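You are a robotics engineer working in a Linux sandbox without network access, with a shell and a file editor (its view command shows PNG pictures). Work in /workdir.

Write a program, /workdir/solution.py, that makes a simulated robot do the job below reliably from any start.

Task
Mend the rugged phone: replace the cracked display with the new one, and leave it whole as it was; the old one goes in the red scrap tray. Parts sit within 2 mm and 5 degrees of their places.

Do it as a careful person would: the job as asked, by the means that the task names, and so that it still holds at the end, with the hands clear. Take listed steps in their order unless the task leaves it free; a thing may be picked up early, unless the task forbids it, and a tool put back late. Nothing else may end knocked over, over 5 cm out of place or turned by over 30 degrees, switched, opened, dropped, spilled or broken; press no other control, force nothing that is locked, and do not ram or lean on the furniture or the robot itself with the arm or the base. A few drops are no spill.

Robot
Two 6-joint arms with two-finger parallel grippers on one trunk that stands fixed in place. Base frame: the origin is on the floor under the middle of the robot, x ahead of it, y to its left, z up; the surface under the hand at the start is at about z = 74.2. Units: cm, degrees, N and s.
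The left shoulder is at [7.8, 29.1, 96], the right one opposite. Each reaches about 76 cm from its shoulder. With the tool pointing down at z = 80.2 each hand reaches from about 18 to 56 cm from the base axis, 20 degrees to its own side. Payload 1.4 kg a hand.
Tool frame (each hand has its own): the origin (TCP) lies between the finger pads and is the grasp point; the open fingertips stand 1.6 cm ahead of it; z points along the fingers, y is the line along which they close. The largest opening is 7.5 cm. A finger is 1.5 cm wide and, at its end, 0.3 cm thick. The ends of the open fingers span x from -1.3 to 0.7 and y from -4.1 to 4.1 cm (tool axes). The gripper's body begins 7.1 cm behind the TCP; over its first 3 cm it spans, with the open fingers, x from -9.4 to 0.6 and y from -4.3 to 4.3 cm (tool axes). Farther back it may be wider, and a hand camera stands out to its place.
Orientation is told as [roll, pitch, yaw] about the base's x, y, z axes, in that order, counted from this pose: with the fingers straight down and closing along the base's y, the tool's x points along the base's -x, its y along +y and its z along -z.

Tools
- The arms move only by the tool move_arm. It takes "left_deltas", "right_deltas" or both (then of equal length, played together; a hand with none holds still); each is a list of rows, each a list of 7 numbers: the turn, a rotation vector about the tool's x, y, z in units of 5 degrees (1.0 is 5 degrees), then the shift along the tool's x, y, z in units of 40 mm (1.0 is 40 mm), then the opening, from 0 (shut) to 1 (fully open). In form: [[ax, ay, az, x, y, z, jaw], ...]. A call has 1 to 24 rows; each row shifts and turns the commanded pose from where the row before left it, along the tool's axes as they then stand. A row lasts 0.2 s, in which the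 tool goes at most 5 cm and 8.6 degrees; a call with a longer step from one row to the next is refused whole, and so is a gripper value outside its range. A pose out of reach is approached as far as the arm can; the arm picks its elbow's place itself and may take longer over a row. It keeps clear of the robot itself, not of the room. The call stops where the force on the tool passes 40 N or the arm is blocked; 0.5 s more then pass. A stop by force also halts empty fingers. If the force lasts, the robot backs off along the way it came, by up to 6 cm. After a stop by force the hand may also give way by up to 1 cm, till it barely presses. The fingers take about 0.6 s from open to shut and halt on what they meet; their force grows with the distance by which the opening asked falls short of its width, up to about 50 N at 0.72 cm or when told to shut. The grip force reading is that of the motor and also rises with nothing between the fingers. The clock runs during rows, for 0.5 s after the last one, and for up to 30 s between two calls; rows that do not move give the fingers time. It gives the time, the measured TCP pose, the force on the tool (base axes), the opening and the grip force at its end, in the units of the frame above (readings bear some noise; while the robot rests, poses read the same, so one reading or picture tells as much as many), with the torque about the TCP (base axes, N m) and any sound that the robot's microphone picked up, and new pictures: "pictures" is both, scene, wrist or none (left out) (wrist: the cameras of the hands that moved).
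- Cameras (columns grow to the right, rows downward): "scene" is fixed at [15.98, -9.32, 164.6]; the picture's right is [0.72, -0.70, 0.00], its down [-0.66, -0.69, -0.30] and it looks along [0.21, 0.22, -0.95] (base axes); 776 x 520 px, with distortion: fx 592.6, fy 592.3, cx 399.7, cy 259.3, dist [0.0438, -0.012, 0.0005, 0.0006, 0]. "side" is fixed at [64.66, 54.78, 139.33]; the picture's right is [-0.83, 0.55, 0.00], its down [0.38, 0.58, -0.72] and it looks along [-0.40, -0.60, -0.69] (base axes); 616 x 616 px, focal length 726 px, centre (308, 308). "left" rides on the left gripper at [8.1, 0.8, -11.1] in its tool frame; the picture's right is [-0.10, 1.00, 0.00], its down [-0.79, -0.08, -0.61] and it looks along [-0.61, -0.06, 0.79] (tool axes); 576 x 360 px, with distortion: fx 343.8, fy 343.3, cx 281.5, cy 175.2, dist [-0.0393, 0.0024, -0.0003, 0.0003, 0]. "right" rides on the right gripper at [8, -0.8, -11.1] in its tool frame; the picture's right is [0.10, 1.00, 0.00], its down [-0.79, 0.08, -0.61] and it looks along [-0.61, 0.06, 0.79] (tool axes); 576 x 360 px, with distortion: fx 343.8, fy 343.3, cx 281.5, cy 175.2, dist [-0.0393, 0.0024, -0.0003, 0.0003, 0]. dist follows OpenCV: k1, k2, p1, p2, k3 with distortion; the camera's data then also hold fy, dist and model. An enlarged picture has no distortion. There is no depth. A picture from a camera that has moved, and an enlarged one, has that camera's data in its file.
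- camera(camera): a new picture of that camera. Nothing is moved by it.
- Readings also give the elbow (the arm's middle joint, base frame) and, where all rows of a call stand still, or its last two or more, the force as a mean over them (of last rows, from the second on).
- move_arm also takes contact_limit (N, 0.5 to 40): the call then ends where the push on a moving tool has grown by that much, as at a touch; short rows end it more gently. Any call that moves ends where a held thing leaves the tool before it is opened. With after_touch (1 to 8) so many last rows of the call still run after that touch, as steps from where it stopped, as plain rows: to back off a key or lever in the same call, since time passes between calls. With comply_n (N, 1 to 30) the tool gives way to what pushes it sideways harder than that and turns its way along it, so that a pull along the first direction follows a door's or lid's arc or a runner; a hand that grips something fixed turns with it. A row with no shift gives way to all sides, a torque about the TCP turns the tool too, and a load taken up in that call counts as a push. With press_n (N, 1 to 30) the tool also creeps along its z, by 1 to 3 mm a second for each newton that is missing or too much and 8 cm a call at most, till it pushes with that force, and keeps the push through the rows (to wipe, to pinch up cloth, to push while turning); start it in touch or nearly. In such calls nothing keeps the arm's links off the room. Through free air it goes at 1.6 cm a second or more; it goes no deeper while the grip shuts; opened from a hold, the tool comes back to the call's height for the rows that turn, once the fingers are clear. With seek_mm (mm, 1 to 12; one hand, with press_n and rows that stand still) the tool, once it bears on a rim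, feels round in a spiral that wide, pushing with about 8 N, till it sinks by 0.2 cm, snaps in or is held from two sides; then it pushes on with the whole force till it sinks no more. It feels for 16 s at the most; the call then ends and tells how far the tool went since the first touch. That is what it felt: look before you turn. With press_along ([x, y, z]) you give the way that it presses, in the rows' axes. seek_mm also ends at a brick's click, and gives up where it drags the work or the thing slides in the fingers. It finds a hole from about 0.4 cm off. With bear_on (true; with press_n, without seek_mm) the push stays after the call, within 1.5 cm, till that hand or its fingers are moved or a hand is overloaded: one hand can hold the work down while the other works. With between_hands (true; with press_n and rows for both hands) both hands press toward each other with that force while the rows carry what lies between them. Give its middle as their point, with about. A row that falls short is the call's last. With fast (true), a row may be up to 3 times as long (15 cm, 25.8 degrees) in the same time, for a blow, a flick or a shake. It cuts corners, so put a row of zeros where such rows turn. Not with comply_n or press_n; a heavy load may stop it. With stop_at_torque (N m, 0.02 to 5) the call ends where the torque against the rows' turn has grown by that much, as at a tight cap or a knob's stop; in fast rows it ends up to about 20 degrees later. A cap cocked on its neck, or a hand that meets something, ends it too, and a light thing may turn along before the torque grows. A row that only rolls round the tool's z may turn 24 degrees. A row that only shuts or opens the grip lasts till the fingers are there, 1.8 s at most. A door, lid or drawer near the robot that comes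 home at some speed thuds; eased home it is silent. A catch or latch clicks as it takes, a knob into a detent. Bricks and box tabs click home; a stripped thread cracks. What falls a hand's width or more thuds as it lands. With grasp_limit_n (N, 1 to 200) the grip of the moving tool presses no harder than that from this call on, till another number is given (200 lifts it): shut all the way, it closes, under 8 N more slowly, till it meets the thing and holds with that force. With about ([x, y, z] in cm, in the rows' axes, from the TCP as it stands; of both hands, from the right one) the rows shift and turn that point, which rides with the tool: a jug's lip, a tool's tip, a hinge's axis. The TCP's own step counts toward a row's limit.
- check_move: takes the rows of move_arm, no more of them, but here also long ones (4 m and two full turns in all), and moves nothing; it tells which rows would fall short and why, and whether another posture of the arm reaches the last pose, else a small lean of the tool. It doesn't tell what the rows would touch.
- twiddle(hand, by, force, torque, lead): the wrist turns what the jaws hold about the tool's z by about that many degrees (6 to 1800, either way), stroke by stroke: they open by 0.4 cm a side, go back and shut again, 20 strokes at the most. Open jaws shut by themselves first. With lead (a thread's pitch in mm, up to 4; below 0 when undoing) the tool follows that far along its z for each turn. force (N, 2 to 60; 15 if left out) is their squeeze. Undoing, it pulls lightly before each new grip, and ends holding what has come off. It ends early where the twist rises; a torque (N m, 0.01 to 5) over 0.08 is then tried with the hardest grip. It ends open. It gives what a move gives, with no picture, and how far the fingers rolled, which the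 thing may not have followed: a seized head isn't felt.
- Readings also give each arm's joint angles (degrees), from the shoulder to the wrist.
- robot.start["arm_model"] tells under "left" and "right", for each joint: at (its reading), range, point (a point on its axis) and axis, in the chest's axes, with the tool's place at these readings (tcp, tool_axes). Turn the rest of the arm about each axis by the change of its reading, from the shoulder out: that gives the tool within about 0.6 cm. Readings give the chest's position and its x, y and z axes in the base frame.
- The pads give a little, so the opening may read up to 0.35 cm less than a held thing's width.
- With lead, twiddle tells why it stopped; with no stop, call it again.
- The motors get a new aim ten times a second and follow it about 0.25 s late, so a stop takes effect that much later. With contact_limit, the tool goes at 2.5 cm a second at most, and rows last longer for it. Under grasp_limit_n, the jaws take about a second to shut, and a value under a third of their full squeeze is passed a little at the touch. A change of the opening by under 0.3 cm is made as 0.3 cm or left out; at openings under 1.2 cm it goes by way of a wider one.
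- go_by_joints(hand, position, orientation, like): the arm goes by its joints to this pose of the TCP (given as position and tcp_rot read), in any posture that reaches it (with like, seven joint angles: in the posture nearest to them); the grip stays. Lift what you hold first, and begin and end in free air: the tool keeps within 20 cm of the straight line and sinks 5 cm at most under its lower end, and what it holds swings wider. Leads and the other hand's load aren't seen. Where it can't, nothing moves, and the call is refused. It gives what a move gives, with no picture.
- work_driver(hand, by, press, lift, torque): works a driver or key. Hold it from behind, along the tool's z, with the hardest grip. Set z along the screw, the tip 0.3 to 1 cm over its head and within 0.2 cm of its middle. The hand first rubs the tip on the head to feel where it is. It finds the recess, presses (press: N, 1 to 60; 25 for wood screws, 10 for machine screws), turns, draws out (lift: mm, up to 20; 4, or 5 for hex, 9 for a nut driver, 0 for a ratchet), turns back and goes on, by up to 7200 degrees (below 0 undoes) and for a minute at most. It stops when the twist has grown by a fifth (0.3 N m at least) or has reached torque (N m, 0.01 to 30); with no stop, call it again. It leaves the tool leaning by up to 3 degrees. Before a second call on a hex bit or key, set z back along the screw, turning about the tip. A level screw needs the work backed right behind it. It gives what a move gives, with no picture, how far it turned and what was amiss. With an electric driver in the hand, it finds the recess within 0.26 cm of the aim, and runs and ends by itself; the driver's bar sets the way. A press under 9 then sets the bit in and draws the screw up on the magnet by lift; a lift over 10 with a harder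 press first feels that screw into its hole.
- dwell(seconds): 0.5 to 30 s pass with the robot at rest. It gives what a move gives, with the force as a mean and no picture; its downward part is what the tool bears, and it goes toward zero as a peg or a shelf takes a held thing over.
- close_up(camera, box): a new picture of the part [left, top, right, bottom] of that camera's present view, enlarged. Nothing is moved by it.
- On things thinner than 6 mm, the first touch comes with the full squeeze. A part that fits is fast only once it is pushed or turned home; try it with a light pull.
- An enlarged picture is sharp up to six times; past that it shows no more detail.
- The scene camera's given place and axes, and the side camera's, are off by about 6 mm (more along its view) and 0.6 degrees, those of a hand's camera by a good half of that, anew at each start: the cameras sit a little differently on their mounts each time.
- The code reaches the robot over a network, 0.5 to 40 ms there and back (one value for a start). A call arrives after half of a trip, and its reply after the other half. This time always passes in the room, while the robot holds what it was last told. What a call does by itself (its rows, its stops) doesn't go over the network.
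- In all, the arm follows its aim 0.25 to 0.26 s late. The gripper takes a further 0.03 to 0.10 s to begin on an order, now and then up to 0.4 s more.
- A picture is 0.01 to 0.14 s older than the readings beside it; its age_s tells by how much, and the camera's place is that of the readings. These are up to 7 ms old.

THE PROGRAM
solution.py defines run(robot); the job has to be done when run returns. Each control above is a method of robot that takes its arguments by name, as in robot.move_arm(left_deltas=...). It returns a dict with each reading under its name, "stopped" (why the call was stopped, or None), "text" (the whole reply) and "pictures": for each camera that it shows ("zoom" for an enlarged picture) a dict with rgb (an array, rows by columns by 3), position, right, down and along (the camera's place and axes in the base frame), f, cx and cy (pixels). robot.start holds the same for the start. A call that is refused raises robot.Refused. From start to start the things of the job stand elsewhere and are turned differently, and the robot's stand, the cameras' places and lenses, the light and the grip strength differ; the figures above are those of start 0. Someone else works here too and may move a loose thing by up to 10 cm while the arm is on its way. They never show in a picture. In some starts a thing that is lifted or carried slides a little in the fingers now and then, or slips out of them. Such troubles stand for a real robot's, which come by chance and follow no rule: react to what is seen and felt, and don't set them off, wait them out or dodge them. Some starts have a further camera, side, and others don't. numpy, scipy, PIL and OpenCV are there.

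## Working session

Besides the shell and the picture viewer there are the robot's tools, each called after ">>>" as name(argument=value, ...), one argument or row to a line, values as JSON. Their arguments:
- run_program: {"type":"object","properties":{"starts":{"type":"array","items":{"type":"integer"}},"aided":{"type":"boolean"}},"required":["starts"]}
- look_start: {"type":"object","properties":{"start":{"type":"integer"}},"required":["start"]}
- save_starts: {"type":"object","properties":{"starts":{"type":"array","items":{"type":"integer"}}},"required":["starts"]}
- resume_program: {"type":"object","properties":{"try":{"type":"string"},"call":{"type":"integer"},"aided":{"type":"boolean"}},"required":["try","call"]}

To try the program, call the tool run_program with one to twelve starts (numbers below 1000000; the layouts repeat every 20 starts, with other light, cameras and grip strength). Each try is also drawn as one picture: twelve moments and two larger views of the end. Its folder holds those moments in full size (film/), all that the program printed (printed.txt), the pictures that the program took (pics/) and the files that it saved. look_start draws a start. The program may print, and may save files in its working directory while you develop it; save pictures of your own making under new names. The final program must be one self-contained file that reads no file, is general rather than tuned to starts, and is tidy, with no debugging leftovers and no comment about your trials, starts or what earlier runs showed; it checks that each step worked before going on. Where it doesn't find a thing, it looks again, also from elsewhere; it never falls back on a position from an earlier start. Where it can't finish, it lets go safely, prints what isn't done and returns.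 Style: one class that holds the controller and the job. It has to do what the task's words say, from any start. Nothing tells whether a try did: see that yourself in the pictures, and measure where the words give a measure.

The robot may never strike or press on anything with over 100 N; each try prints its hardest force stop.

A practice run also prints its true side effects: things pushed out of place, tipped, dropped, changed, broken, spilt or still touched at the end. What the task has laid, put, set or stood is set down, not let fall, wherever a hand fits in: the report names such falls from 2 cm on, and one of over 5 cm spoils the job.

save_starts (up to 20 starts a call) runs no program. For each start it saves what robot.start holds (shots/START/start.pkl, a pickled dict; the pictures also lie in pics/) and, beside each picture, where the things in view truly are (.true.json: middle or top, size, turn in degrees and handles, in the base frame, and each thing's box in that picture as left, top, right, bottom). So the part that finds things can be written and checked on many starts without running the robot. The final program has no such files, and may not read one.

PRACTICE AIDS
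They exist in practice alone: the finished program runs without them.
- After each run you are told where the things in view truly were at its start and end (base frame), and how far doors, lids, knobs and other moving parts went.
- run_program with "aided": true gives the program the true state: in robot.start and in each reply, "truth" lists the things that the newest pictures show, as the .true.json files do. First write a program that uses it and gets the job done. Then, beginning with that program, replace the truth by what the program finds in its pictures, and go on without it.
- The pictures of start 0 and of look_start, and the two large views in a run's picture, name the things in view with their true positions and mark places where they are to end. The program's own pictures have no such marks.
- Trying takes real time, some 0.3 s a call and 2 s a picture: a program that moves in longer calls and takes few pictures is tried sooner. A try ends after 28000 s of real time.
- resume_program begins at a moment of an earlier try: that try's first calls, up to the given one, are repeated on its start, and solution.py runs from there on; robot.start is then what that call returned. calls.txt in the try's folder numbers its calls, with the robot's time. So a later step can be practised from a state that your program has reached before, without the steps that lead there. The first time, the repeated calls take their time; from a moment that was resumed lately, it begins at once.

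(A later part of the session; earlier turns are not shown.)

```bash
cd /workdir; ls runs | tail -12; grep -v " see " runs/061_start119/dev.txt | grep -v -E "CHECK|TRUTH" | awk -F'[][]' '$2>=470' | cut -c1-220 | head -150
```

```text
060_start97
060_start99
061_start102
061_start103
061_start104
061_start105
061_start106
061_start107
061_start110
061_start111
061_start118
061_start119
[474]   align near bracket (0, 0.43) -> [0.07 0.44]
[475]   lower near bracket [ 0.05  0.46  0.31  0.62 -0.48 -0.18]
[476]   feel near bracket [ 0.02  0.44  0.33  0.51 -0.43 -0.14] hold [-0.27  0.01  1.7 ] TRUE [37.0, 0.0, 77.3] [77.1, 77.5] t0
[485]   align near bracket [0.04 0.  ] -> [0.06 0.  ]
[486]   lower near bracket [-0.05  0.1  -0.03  0.21  0.55 -0.01]
[487]   sits near bracket True [-0.01  0.05  0.   -0.01  0.7  -0.07] [0] TRUE [36.9, -0.4, 76.9] [76.7, 77.1] t1
[491]   sits near bracket True [-0.12  0.06  0.08  0.01  0.02 -0.01] [] TRUE [36.9, -0.4, 76.9] [76.7, 77.1] t0
[492] =====  bezel t=575
[505]   grasp bezel w=5.92 lean -0 held [ 0.12  0.    0.   -0.13 -0.15  0.  ]
[507]   measure_hold bezel [-4.12 -0.    1.67]
[513]   align bezel [0. 0.] -> [-0.03 -0.05]
[514]   lower bezel [-0.05 -0.03  0.09  0.61  0.11 -0.57]
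[515]   sits bezel True [-0.01 -0.01  0.1   0.69 -0.14 -0.52] [0] TRUE [42.9, -0.5, 77.1] [76.6, 77.7] t2
[519]   sits bezel True [-0.01  0.    0.12 -0.14  0.33 -0.37] [] TRUE [43.0, -0.5, 77.1] [76.7, 77.4] t0
[520]   grip w=5.02
[531] HEARD snap
[532]   press bezel True [-0.01  0.    0.12 -0.14  0.33 -0.37]
[534]   sits bezel True [ 0. -0.  0. -0. -0. -0.] [] TRUE [43.0, -0.5, 77.0] [76.6, 77.3] t0
[534] =====  orange bumper t=616
[547]   grasp orange bumper w=6.32 lean 30 held [ 0.2   0.   -0.08  1.11 -1.37  0.  ]
[549]   measure_hold orange bumper [0.28 0.01 2.36]
[561]   align orange bumper [0.15 0.  ] -> [ 0.12 -0.03]
[562]   lower orange bumper [ 0.06  0.05  0.76 -0.13  0.35 -0.31]
[570] STOPPED stopped in row 2 (left hand): the arm was blocked; the commanded pose is now the measured one
[572] TROUBLE in command stopped in row 2 (left hand): the arm was blocked; the commanded pose is now the measured one
[574] HEARD pop
[586]   lay orange bumper [46.8 23.8 74.2  0.4] -> [46.5  23.87 74.11  2.31]
[598]   grasp orange bumper w=6.34 lean 25 held [-0.06  0.    0.03 -0.07 -0.69  0.  ]
[600]   measure_hold orange bumper [0.6  0.   1.99]
[606] TROUBLE in see_phone the phone does not look as expected to the left hand
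[619]   lay orange bumper [46.8 23.8 74.2  0.4] -> [46.97 23.86 73.97 -0.76]
[632]   grasp orange bumper w=6.32 lean 25 held [-0.   -0.   -0.02 -0.09 -0.61  0.  ]
[634]   measure_hold orange bumper [0.69 0.   1.97]
[637] TROUBLE in see_phone the phone does not look as expected to the left hand
[650]   lay orange bumper [46.8 23.8 74.2  0.4] -> [46.96 23.91 73.96  0.8 ]
[669]   grasp orange bumper w=6.32 lean 25 held [-0.08  0.   -0.01  0.14 -0.72  0.  ]
[671]   measure_hold orange bumper [ 0.73 -0.    2.  ]
[677]   align orange bumper [0.15 0.  ] -> [0.21 0.02]
[678]   lower orange bumper [ 0.13  0.11  0.58  0.12  0.36 -0.14]
[687]   press orange bumper False [-0.11  0.22 -0.08  0.19 -0.25  0.15]
[693]   align orange bumper [0.15 0.  ] -> [ 0.16 -0.06]
[694]   lower orange bumper [0.04 0.03 0.5  0.05 0.63 0.18]
[703]   press orange bumper False [-0.12  0.04  0.05 -0.06  0.05  0.15]
[716]   align orange bumper [0.22 0.  ] -> [ 0.2  -0.05]
[717]   lower orange bumper [-0.07  0.14  0.21  0.39  0.63 -0.23]
[726]   press orange bumper False [ 0.08 -0.04 -0.23 -0.37 -0.84  0.22]
[756]   align orange bumper [0.08 0.  ] -> [0.16 0.02]
[757]   lower orange bumper [-0.05  0.17  0.16  1.3   0.   -0.03]
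[766]   press orange bumper False [-0.14 -0.11 -0.13 -0.08 -0.53 -0.11]
[774]   align orange bumper [ 0.15 -0.07] -> [ 0.22 -0.05]
[775]   lower orange bumper [ 0.18 -0.06  0.83 -0.25  0.42 -0.06]
[784]   press orange bumper False [ 0.04 -0.11 -0.28 -0.65 -0.71  0.08]
[792]   align orange bumper [0.15 0.07] -> [0.18 0.01]
[793]   lower orange bumper [ 0.11  0.04  1.09  0.38 -0.44  0.32]
[802]   press orange bumper False [-0.24  0.07  0.1   0.1  -0.33  0.04]
[811]   align orange bumper [0.29 0.  ] -> [ 0.31 -0.02]
[812]   lower orange bumper [ 0.2   0.06  0.78 -0.64  0.55  0.32]
[821]   press orange bumper False [-0.19  0.06  0.09 -0.27 -0.3   0.04]
[834]   align orange bumper [0.01 0.  ] -> [-0.04 -0.07]
[835]   lower orange bumper [-0.2   0.05  0.83  0.17  0.46 -0.23]
[844]   press orange bumper False [-0.09  0.03 -0.02 -0.01 -0.38 -0.04]
[844] TROUBLE in fit the orange bumper does not go into its seat
[858]   lay orange bumper [46.8 23.8 74.2  0.4] -> [46.89 23.52 73.97  5.35]
[867]   lose orange bumper [46.64 23.71 74.2   6.65]
[867] TROUBLE in expect the orange bumper was not where it had been
[874]   seek orange bumper [47.16 23.97 74.27  0.77] tilt [0.95 0.96]
[891]   grasp orange bumper w=6.36 lean 1 held [-0.04  0.    0.15  0.42 -0.89 -0.  ]
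[903]   lay orange bumper [46.8 23.8 74.2  0.4] -> [46.97 23.52 74.37  2.46]
[912]   lose orange bumper [46.62 23.51 74.2   3.99]
[912] TROUBLE in expect the orange bumper was not where it had been
[919]   seek orange bumper [47.19 23.81 74.27 -1.93] tilt [1.03 0.99]
[934]   grasp orange bumper w=6.36 lean 1 held [-0.1   0.    0.17  0.51 -1.24 -0.  ]
[946]   lay orange bumper [46.8 23.8 74.2  0.4] -> [46.91 23.52 74.35  4.3 ]
[956]   lose orange bumper [46.53 23.54 74.2   6.  ]
[956] TROUBLE in expect the orange bumper was not where it had been
[963]   seek orange bumper [47.1  23.84 74.27  0.07] tilt [0.99 1.01]
[982]   grasp orange bumper w=6.34 lean 1 held [-0.23  0.    0.13 -1.31 -0.55  0.  ]
[994]   lay orange bumper [46.8 23.8 74.2  0.4] -> [47.07 23.4  74.33  3.14]
[1009]   lose orange bumper [46.69 23.4  74.2   5.04]
[1009] TROUBLE in expect the orange bumper was not where it had been
[1016]   seek orange bumper [47.29 23.67 74.27 -0.95] tilt [1.05 0.87]
[1035]   grasp orange bumper w=6.36 lean 1 held [-0.06  0.    0.18  0.34 -0.82 -0.  ]
[1047]   lay orange bumper [46.8 23.8 74.2  0.4] -> [46.8  23.53 74.35  2.37]
[1057]   lose orange bumper [46.41 23.56 74.2   4.38]
[1057] TROUBLE in expect the orange bumper was not where it had been
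[1057] ===== withdraw t=1127
```

```bash
cd /workdir; cat dev/p2.py | sed -n 1,420p
```

```text
# ---------------------------------------------------------------- the parts and how they are handled

CLOSE_VIEW, LONG_VIEW = [130, 0, 430, 190], [85, 0, 475, 244]       # boxes in a hand camera's picture

# size: half length, half width and height.
# opening, tips, along: the fingers open so wide and take the part with their tips so high above its foot,
#     so far from its middle. pull_at, drag_at: where else they may take or touch it.
# entry, lead: how high above its seat it first meets the phone, and how far beyond it to aim. play: the x, y, z and heading within which it sits.
# perch: how far beside its seat it can be rested, and at what height. mark: the place that the camera tells best.
# looks: its shapes, of which aloft and seated name the ones over and on the phone. sway: how far off it may lie there.
BUMPER = dict(size=(.86, 3.3, 1.35), opening=7.5, tips=.45, along=0, pull_at=(0,), view=CLOSE_VIEW,
              entry=1., play=(.25, .2, .3, 3))
BEZEL = dict(size=(7.2, 3., .7), opening=7.3, tips=.12, along=-4, pull_at=(6, -6), drag_at=-6, view=LONG_VIEW,
             entry=.5, play=(.2, .14, .35, 1.2))
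BRACKET = dict(size=(.52, 2.2, .4), opening=5.7, tips=.16, view=CLOSE_VIEW, entry=.3, play=(.17, .12, .21, 2.5),
               lead=.04, perch=(.43, .33), aloft=1, sway=(.2, .1, .2, .3, .3, 1),
               looks=[bracket_shape('mat', 'mat'), bracket_shape('metal', 'cell'), bracket_shape('orange', 'cell')])
DISPLAY = dict(size=(5.65, 2.5, .5), opening=6.3, tips=.28, along=-3, view=LONG_VIEW, entry=.12,
               play=(.05, .07, .065, .8), lead=.08, perch=(.4, .13), mark=-4.5, aloft=1, seated=1, sway=(.1, .1, .005, .05, .05, 1),
               looks=[display_shape(), display_shape(4.95), display_shape(5.195)], seat=pose([-.02, 0, 2.43]))

# In the order in which they come off.
PARTS = {
    'grey bumper': dict(BUMPER, looks=[bumper_shape('grey', -1)], seat=pose([-6.65, 0, 2.25])),
    'orange bumper': dict(BUMPER, looks=[bumper_shape('orange', 1)], seat=pose([6.65, 0, 2.25])),
    'bezel': dict(BEZEL, looks=[bezel_shape()], seat=pose([-.02, 0, 2.41])),
    'near bracket': dict(BRACKET, seat=pose([-6.01, 0, 2.53]), along=-.3, seated=1),
    'far bracket': dict(BRACKET, seat=pose([5.97, 0, 2.53]), along=.25, seated=2),
    'cracked display': dict(DISPLAY, tips=.25),
    'new display': DISPLAY}
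BRACKETS = ('far bracket', 'near bracket')
SNAP_FITS = ('bezel', 'grey bumper', 'orange bumper')
THINGS = dict(PARTS, fixture=dict(looks=[fixture_shape()], size=(9.2, 4.55, 1.8)),
              body=dict(looks=[body_shape()], size=(7.2, 2.85, 2.9)),
              tray=dict(looks=[tray_shape()], size=(8, 5.5, 2.4)),
              rest=dict(looks=[rest_shape()], size=(3.4, 2, 1.1)),
              reserve=dict(looks=[[]], size=(7.6, 5, .01)))      # mat that is kept free for the bezel

HOME = dict(left=pose([27, 42, 94], DOWN), right=pose([27, -36, 94], DOWN))
NO_BIAS = (np.zeros(3), np.eye(3))
SNAP_FORCE, WEIGHT = 7., 2.         # the pull that a snap fit withstands, and the phone's weight
MOST_GIVE, MOST_PUSH = 7.8, 13.     # how far a pushing arm's aim may lie from its tool; what the glass bears
# The ranges of the pulling hand's lean, and of the holding hand's place on the glass, bearing and tilt.
PULL_CHOICES = [(0, 31), (-3.5, 3.5), (.3, 1.1), (10, 120), (25, 70)]
# In the phone's frame: the bench, and the leaflet that leans back behind the phone.
SURROUNDINGS = [corners(span(40), span(60), (-1, 0)),
                np.r_[corners((11, 40), span(60), [0]), corners((19, 40), span(60), [26])]]
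ROBOT_BASE = [corners((0, 17), span(45), (76, 86.5))]
FINE, ROUGH = np.array([.05, .05, .2, .7, .7, .4]), np.array([.12, .12, .2, 1, 1, 1])       # tolerances of a pose
STILL = np.full(6, 1e-4)


def grasp_pose(name, lean, along=None):
    """The tool's pose in a part's frame, leaning forward by lean, with the fingers at its two sides."""
    axes = turn(y=-lean) @ DOWN
    tip = np.array([.05 + .01 * lean, 0, 1.6])
    height = PARTS[name]['tips'] + ((np.array([-.5, .62]) - tip[0]) * np.sin(np.radians(lean))).max()
    return pose([PARTS[name]['along'] if along is None else along, 0, height] - axes @ tip, axes)


def mark_of(name):
    """The place on a part that the hand camera tells best."""
    return pose([PARTS[name].get('mark', 0), 0, 0])


def holding_way(body, x, y, bearing, tilt, spin):
    """The poses by which the shut right hand comes in from aside and touches the glass at x, y."""
    touch = body @ pose([x, y, 2.95], turn(z=bearing) @ turn(y=-tilt) @ turn(z=spin) @ DOWN) @ rise(-1.6)
    return [rise(2.2) @ touch @ rise(-9), rise(2.2) @ touch, touch]


def downward(T):
    """The way in which a slanted hand pushes on the phone: down, and a little along its fingers."""
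    return np.r_[.2 * T[:2, 2] / np.linalg.norm(T[:2, 2]), -1]


def holding_force(pull_at, hold_at):
    """The push that keeps the phone from tipping about its other end when a snap fit is pulled off."""
    end = THINGS['body']['size'][0]
    return (SNAP_FORCE * (end + abs(pull_at)) - WEIGHT * end) / (end + hold_at * np.sign(pull_at))


def width_of(name):
    return 2 * PARTS[name]['size'][1]


def pieces_of(name):
    return [solid['corners'] for solid in THINGS[name]['looks'][0]]


def box_of(name):
    length, width, height = THINGS[name]['size']
    return [corners(span(length), span(width), (0, height))]


def underside(pieces, step=.6):
    """Points all over the lower faces of these upright pieces."""
    def spaced(values):
        return np.linspace(values.min(), values.max(), int(np.ptp(values) / step) + 2)

    return np.concatenate([corners(spaced(piece[:, 0]), spaced(piece[:, 1]), [piece[:, 2].min()]) for piece in pieces])


class Mender:
    """The controller of both arms, what is known of the bench, and the job. Whatever goes wrong
    raises a RuntimeError, after which the hands are brought to safety and the step is tried again."""

    def __init__(self, robot):
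        self.robot = robot
        self.reply = robot.start
        self.part = None                                                    # the one that is being worked on
        self.arm = {hand: arm_model(robot.start, hand) for hand in HOME}
        self.aim = {hand: self.reading(hand) for hand in HOME}
        self.jaw = {hand: 1. for hand in HOME}
        self.friction = {hand: np.array(FRICTION) for hand in HOME}
        self.play = {hand: np.zeros(6) for hand in HOME}
        self.bias = {hand: NO_BIAS for hand in HOME}                        # true against read pose
        self.in_camera = {}                                                 # each tool, seen from its camera
        self.things = {}                                                    # name: what it is on, pose, shape
        self.free = np.zeros(GRID.shape[:2], bool)                          # where bare mat was seen
        self.spot = {}                                                      # where each part last lay on the bench
        self.snapped = set(SNAP_FITS)
        self.astray = set()                                                 # parts that fell or were moved
        self.way_out = []                                                   # of the hand that holds the phone down
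        self.felt = False                                                   # whether the held part's height was felt
        self.attempt = 0
        self.misfits = 0                                                    # times that this part did not sit

    # ------------------------------------------------------------ readings and what is where

    def reading(self, hand):
        return pose(self.reply[hand + '_position'], turn(*self.reply[hand + '_tcp_rot']) @ DOWN)

    def opening(self, hand):
        return self.reply[hand + '_gripper_width']

    def joints(self, hand):
        """The joint readings, refined by the finer reading of the tool's place."""
        q = np.array(self.reply[hand + '_joint angles'])[JOINTS]
        weight = np.array([6., 6, 6, 1, 1, 1])
        rows = np.r_[jacobian(self.arm[hand], q) * weight[:, None], np.eye(6)]
        error = np.r_[gap(self.reading(hand), forward(self.arm[hand], q)) * weight, np.zeros(6)]
        return q + np.linalg.lstsq(rows, error, rcond=None)[0]

    def reckoned(self, hand):
        """The tool's pose by the readings, less the play in the gears."""
        return stepped(self.reading(hand), -jacobian(self.arm[hand], self.joints(hand)) @ self.play[hand])

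    def tool(self, hand):
        """Where the tool truly is."""
        shift, twist_axes = self.bias[hand]
        return pose(shift) @ self.reckoned(hand) @ pose(axes=twist_axes)

    def as_read(self, hand, T):
        """What the readings will say when the tool truly is at T."""
        shift, twist_axes = self.bias[hand]
        return pose(-shift) @ T @ pose(axes=twist_axes.T)

    def where(self, name):
        if name in self.things:
            return self.where(self.things[name]['on']) @ self.things[name]['pose']
        return np.eye(4) if name == 'bench' else self.tool(name)

    def put(self, name, on, T):
        """Note that a thing now is at T, on the bench, on another thing or in a hand."""
        shape = THINGS[name]['looks'][THINGS[name].get('seated', 0) if on == 'body' else 0]
        self.things[name] = dict(on=on, pose=inv(self.where(on)) @ T, shape=shape)

    def on(self, base):
        return [name for name, thing in self.things.items() if thing['on'] == base]

    def seat(self, name):
        return self.where('body') @ PARTS[name]['seat']

    def off_seat(self, name):
        return gap(inv(self.seat(name) @ mark_of(name)) @ self.where(name) @ mark_of(name), np.eye(4))

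    def ground(self, points, margin, pieces=box_of, but=None):
        """The height of whatever lies under each point, or within the margin of it."""
        top = np.full(points.shape[:-1], BENCH)
        for name in set(self.things) - {but, *self.on('left'), *self.on('right')}:
            T = self.where(name)
            level = inv(flat(*T[:2, 3], 0, heading(T)))
            plan = apply(level, points)[..., :2]
            for piece in pieces(name):
                piece = apply(level @ T, piece)
                inside = ((plan > piece[:, :2].min(0) - margin) & (plan < piece[:, :2].max(0) + margin)).all(-1)
                top[inside] = np.maximum(top[inside], piece[:, 2].max())
        return top

    def lowered(self, name, T):
        """The pose T, raised or lowered until the part just touches what lies under it."""
        points = apply(T, underside(pieces_of(name), .25))
        return rise((self.ground(points, -.1, pieces_of, name) - points[:, 2]).max()) @ T

    def resting(self, name):
        """The ways in which a stray part might lie where it is: as low as it can, level, or leaning to a side."""
        T = level = flat(*self.where(name)[:3, 3], heading(self.where(name)))
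        points = underside(pieces_of(name), .25)
        for _ in range(4):
            at = apply(T, points)
            plan = np.c_[apply(inv(level), at)[:, :2], np.ones(len(at))]
            least = self.ground(at, -.1, pieces_of, name) - points[:, 2]
            pitch, roll, _ = np.degrees(np.arctan(linprog([0, 0, 1], -plan, -least, bounds=[span(1), span(1), span(1e3)]).x))
            T = level @ pose(axes=turn(roll, -pitch))
        return [self.lowered(name, T) for T in [T] + [level @ pose(axes=turn(roll)) for roll in (0, -28, 28)]]

    # ------------------------------------------------------------ moving

    def rows(self, hand, way):
        rows = []
        for before, T in zip([self.aim[hand]] + way, way):
            v, axes = gap(T, before), before[:3, :3]
            rows.append([*map(float, axes.T @ v[3:] / 5), *map(float, axes.T @ v[:3] / 4), self.jaw[hand]])
        return rows

    def command(self, hand, goals, **options):
        """Send the arm's aim along these poses."""
        way = [T for before, goal in zip([self.aim[hand]] + goals, goals) for T in between(before, goal, 4.8, 8.3)]
        for first in range(0, len(way), 24):
            stretch = way[first:first + 24]
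            self.heed(hand, stretch[-1], self.robot.move_arm(**{hand + '_deltas': self.rows(hand, stretch)}, **options))
            self.verify(hand)

    def heed(self, hand, aim, reply):
        """Take in what a move gave."""
        before = self.joints(hand)
        self.aim[hand], self.reply = aim, reply
        self.play[hand] = np.clip(self.play[hand] + self.joints(hand) - before, -BACKLASH, BACKLASH)
        sound = reply['text'].partition('heard:')[2]
        if 'pop' in sound:
            self.snapped.discard(self.part)
        elif 'snap' in sound and self.part in SNAP_FITS:
            self.snapped.add(self.part)

    def verify(self, hand):
        if self.reply['stopped'] or 'out of reach' in self.reply['text']:
            trouble = self.reply['stopped'] or f'a pose was out of reach of the {hand} arm'
            for each in HOME:
                self.aim[each] = self.reading(each)
                self.set_aim(each, self.aim[each])
            raise RuntimeError(trouble)
        for name in self.on(hand):
            if self.opening(hand) < width_of(name) - .5:
                raise RuntimeError(f'the {name} slipped out of the fingers')

    def set_aim(self, hand, T):
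        """Set the aim outright: rows only add to it, so that it drifts, and a stop leaves it unknown."""
        angles = Rotation.from_matrix(T[:3, :3] @ DOWN).as_euler('xyz', degrees=True)
        try:
            self.heed(hand, T, self.robot.go_by_joints(hand=hand, position=T[:3, 3].tolist(), orientation=angles.tolist(),
                                                       like=self.reply[hand + '_joint angles']))
        except self.robot.Refused:
            rows = self.rows(hand, between(self.aim[hand], T, 4.8, 8.3) + [T])
            self.heed(hand, T, self.robot.move_arm(**{hand + '_deltas': rows}))

    def leading(self, hand, q, direction):
        """The aim that makes the joints come to q in these directions, or rest there.
        The shoulder's friction grows with the arm's reach."""
        arm = self.arm[hand]
        reach = np.linalg.norm(forward(arm, q)[:2, 3] - arm['point'][0, :2])
        up, down = self.friction[hand] * [1, (reach + 20) / 56, 1, 1, 1, 1]
        return forward(arm, q + np.where(direction > 0, up, np.where(direction < 0, -down, (up - down) / 2)))

    def glide(self, hand, *goals, step=2.):
        """Move in straight lines through these true poses."""
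        arm, q = self.arm[hand], self.joints(hand)
        T, way = forward(arm, q), []
        for goal in goals:
            for T in between(T, self.as_read(hand, goal), step, min(3 * step, 7.5)):
                before, q = q, inverse(arm, T, q)
                if q is None or q[2] < 20:
                    raise RuntimeError(f'the {hand} arm cannot reach that far')
                way.append(self.leading(hand, q, (q - before) * (np.abs(q - before) > .03)))
        self.command(hand, way + way[-1:])

    def lift(self, hand, height, step=.6):
        self.glide(hand, rise(height) @ self.tool(hand), step=step)

    def travel(self, hand, goal):
        """Go to a true pose by a low way on which the fingers and their load clear everything."""
        points, step, room = np.concatenate(hand_pieces(hand, self.opening(hand))[:4]), 3., 1.8
        for name in self.on(hand):
            points, step, room = np.r_[points, apply(self.things[name]['pose'], underside(box_of(name)))], 1.5, 1.
        start = self.tool(hand)
        way = [start] + between(start, goal, step, 2 * step)
        swept = np.array([apply(T, points) for T in way])
        heights = np.array([T[2, 3] for T in way])
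        needed = heights + (self.ground(swept, step / 2 + .6) + room - swept[..., 2]).max(1)
        way = [rise(max(0, up)) @ T for up, T in zip(maximum_filter1d(needed, 3) - heights, way)]
        if way[0][2, 3] > start[2, 3] + .3:
            self.glide(hand, way[0], step=1.)
        self.glide(hand, *way[1:], step=1.2 * step)
        if way[-1][2, 3] > goal[2, 3] + .3:
            self.glide(hand, goal, step=1.)
        self.set_aim(hand, self.aim[hand])

    def go_home(self, hand):
        if hand == 'right':
            self.bias[hand] = NO_BIAS
        if np.linalg.norm(gap(HOME[hand], self.tool(hand))[:3]) > 5:
            self.travel(hand, HOME[hand])

    def slant(self, hand):
        """How the tool moves when the shoulder alone lifts it by 1 cm."""
        column = jacobian(self.arm[hand], self.joints(hand))[:, 1]
        return column / column[2]

    def gauge(self, hand, tolerance):
        """The matrix that weighs a pose's error by these six tolerances. What is off sideways
        counts as it would be once the shoulder had put the height right."""
        matrix = np.eye(6)
        matrix[:, 2] = -self.slant(hand)
        matrix[2, 2] = 1
        return matrix / np.array(tolerance)[:, None]

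    def within(self, hand, goal, tolerance):
        return np.abs(self.gauge(hand, tolerance) @ gap(goal, self.tool(hand))).max() < 1

    def nudge(self, hand, goal, tolerance):
        """One small move toward a true pose, by those joints that do more good than their jitter does harm."""
        q, gauge = self.joints(hand), self.gauge(hand, tolerance)
        J = jacobian(self.arm[hand], q)
        effect, error = gauge @ J, gauge @ gap(goal, self.tool(hand))
        jitter = np.c_[np.linalg.solve(J, .04 * np.eye(6)), .09 * np.eye(6)]
        options = []
        for moved in list(itertools.product((False, True), repeat=6))[1:]:
            change, moved = np.zeros(6), np.array(moved)
            change[moved] = np.linalg.lstsq(effect[:, moved], error, rcond=None)[0]
            cost = ((error - effect @ change) ** 2).sum() + ((effect[:, moved] @ jitter[moved]) ** 2).sum()
            options.append((cost, change))
        change = min(options, key=lambda option: option[0])[1]
        change = .85 * change + (BACKLASH * np.sign(change) - self.play[hand]) * (change != 0)
        self.set_aim(hand, self.leading(hand, q + change, change))
        self.verify(hand)
        made = (self.joints(hand) - q) * np.sign(change)
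        short = np.where(made < .4 * np.abs(change), .3, np.clip(np.abs(change) - made, -.4, .3))
        known = self.friction[hand]
        known[(change < 0).astype(int), range(6)] += .2 * short * (change != 0)
        known[:] = np.clip(known, np.multiply(FRICTION, .6), np.multiply(FRICTION, 1.6))

    def settle(self, hand, goal, tolerance, tries=12):
        """Nudge the tool until it is within these six tolerances of a true pose."""
        for _ in range(tries):
            if self.within(hand, goal, tolerance):
                return
            self.nudge(hand, goal, tolerance)

    def lower(self, hand, height):
        """Sink to this height by the shoulder alone, so that the jitter of the other joints plays no part."""
        q = self.joints(hand)
        change = np.zeros(6)
        change[1] = (height - self.tool(hand)[2, 3]) / jacobian(self.arm[hand], q)[2, 1]
        count = int(abs(change[1]) / .3) + 1
        self.command(hand, [self.leading(hand, q + change * (i + 1) / count, change) for i in range(count)])

    def relax(self, hand):
        self.command(hand, [self.leading(hand, self.joints(hand), np.zeros(6))])

    def grip(self, hand, opening, force=25):
        if force > 25 or abs(opening / 7.5 - self.jaw[hand]) > .01:
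            self.jaw[hand] = opening / 7.5
            self.command(hand, [self.aim[hand]] * 3, grasp_limit_n=force)

    # ------------------------------------------------------------ planning

    def posture(self, hand, T):
        return posture(self.arm[hand], self.as_read(hand, T))

    def bend(self, hand, T):
        """The elbow's bend with the tool at T; 0 if that is out of reach, if the robot's base would be
        in the way of the hand camera or of its view, or if the hand would come near the leaflet."""
        (x, _, z), q = apply(T, [8.1, 0, -11.1]), self.posture(hand, T)
        ahead = apply(T, [-9.4, 0, -10])[0] - self.where('fixture')[0, 3]
        return 0 if q is None or x < 20.5 and z < 86.5 or x < 17.8 and z < 95 or ahead > 17.3 else q[2]

    def can_go(self, **ways):
        """Whether the arms can follow these aims."""
        rows = {hand + '_deltas': self.rows(hand, way) for hand, way in ways.items()}
        return 'would fall short' not in self.robot.check_move(**rows)['text']

    def can_reach(self, hand, T):
        """Whether the tool can come down on this true pose, with a little to spare."""
        return self.can_go(**{hand: [self.as_read(hand, pose(shift) @ T) for shift in ([0, 0, 4], [-.3, 0, -.7])]})

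    def finger_room(self, name, T):
        """How far the ends of the fingers at T stay above whatever lies beside a part."""
        ends = [hand_pieces('left', opening)[:2] for opening in (width_of(name) + .6, width_of(name) + .1)]
        points = apply(T, np.reshape(ends, (-1, 3)))
        return (points[:, 2] - self.ground(points, 0, pieces_of, name)).min()

    def grasps(self, hand, name, *places, along=None):
        """Grasps with their merits: leaning little, but leaving the elbow well bent with the part at all these places."""
        pitch = -np.degrees(np.arcsin(places[0][2, 0]))
        options = []
        for lean in range(-20, 31, 5):
            grasp = grasp_pose(name, lean + pitch, along)
            bend = min(self.bend(hand, T @ grasp) for T in places)
            options.append((grasp, max(min(bend, 58) - max(.3 * lean, -lean), 0)))
        return options

    def best_grasp(self, hand, name, *places, along=None):
        return max(self.grasps(hand, name, *places, along=along), key=lambda option: option[1])

    def rooms(self, name, near, margin):
        """Poses on the mat with bare mat around them for a part and the fingers. The nearest come first,
        unless they lie beside the phone or on the displays' ways, where a part that slips would fall on them.
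        Then come turned poses, in which the hand fits in nearer the robot, and last where the part lay before."""
        def share_of(mask):
            return cv2.filter2D(mask.astype(float), -1, footprint / footprint.sum())[::3, ::3]

        half = np.array([max(PARTS[name]['size'][0], 1.6), PARTS[name]['opening'] / 2 + .4]) + margin
        phone, points = self.where('fixture'), np.dstack([GRID, np.full(GRID.shape[:2], BENCH)])
        bare = self.free & (self.ground(points, .6) == BENCH) & (GRID[..., 0] < phone[0, 3] + 10)
        ways, rooms = np.zeros(bare.shape, bool), []
        for end, share in itertools.product(('tray', 'rest'), np.linspace(0, 1, 12)):
            middle = phone[:2, 3] + share * (self.where(end)[:2, 3] - phone[:2, 3])
            ways |= (np.abs(GRID - middle) < ([7, 6] if share else [9, 9.5])).all(-1)
```

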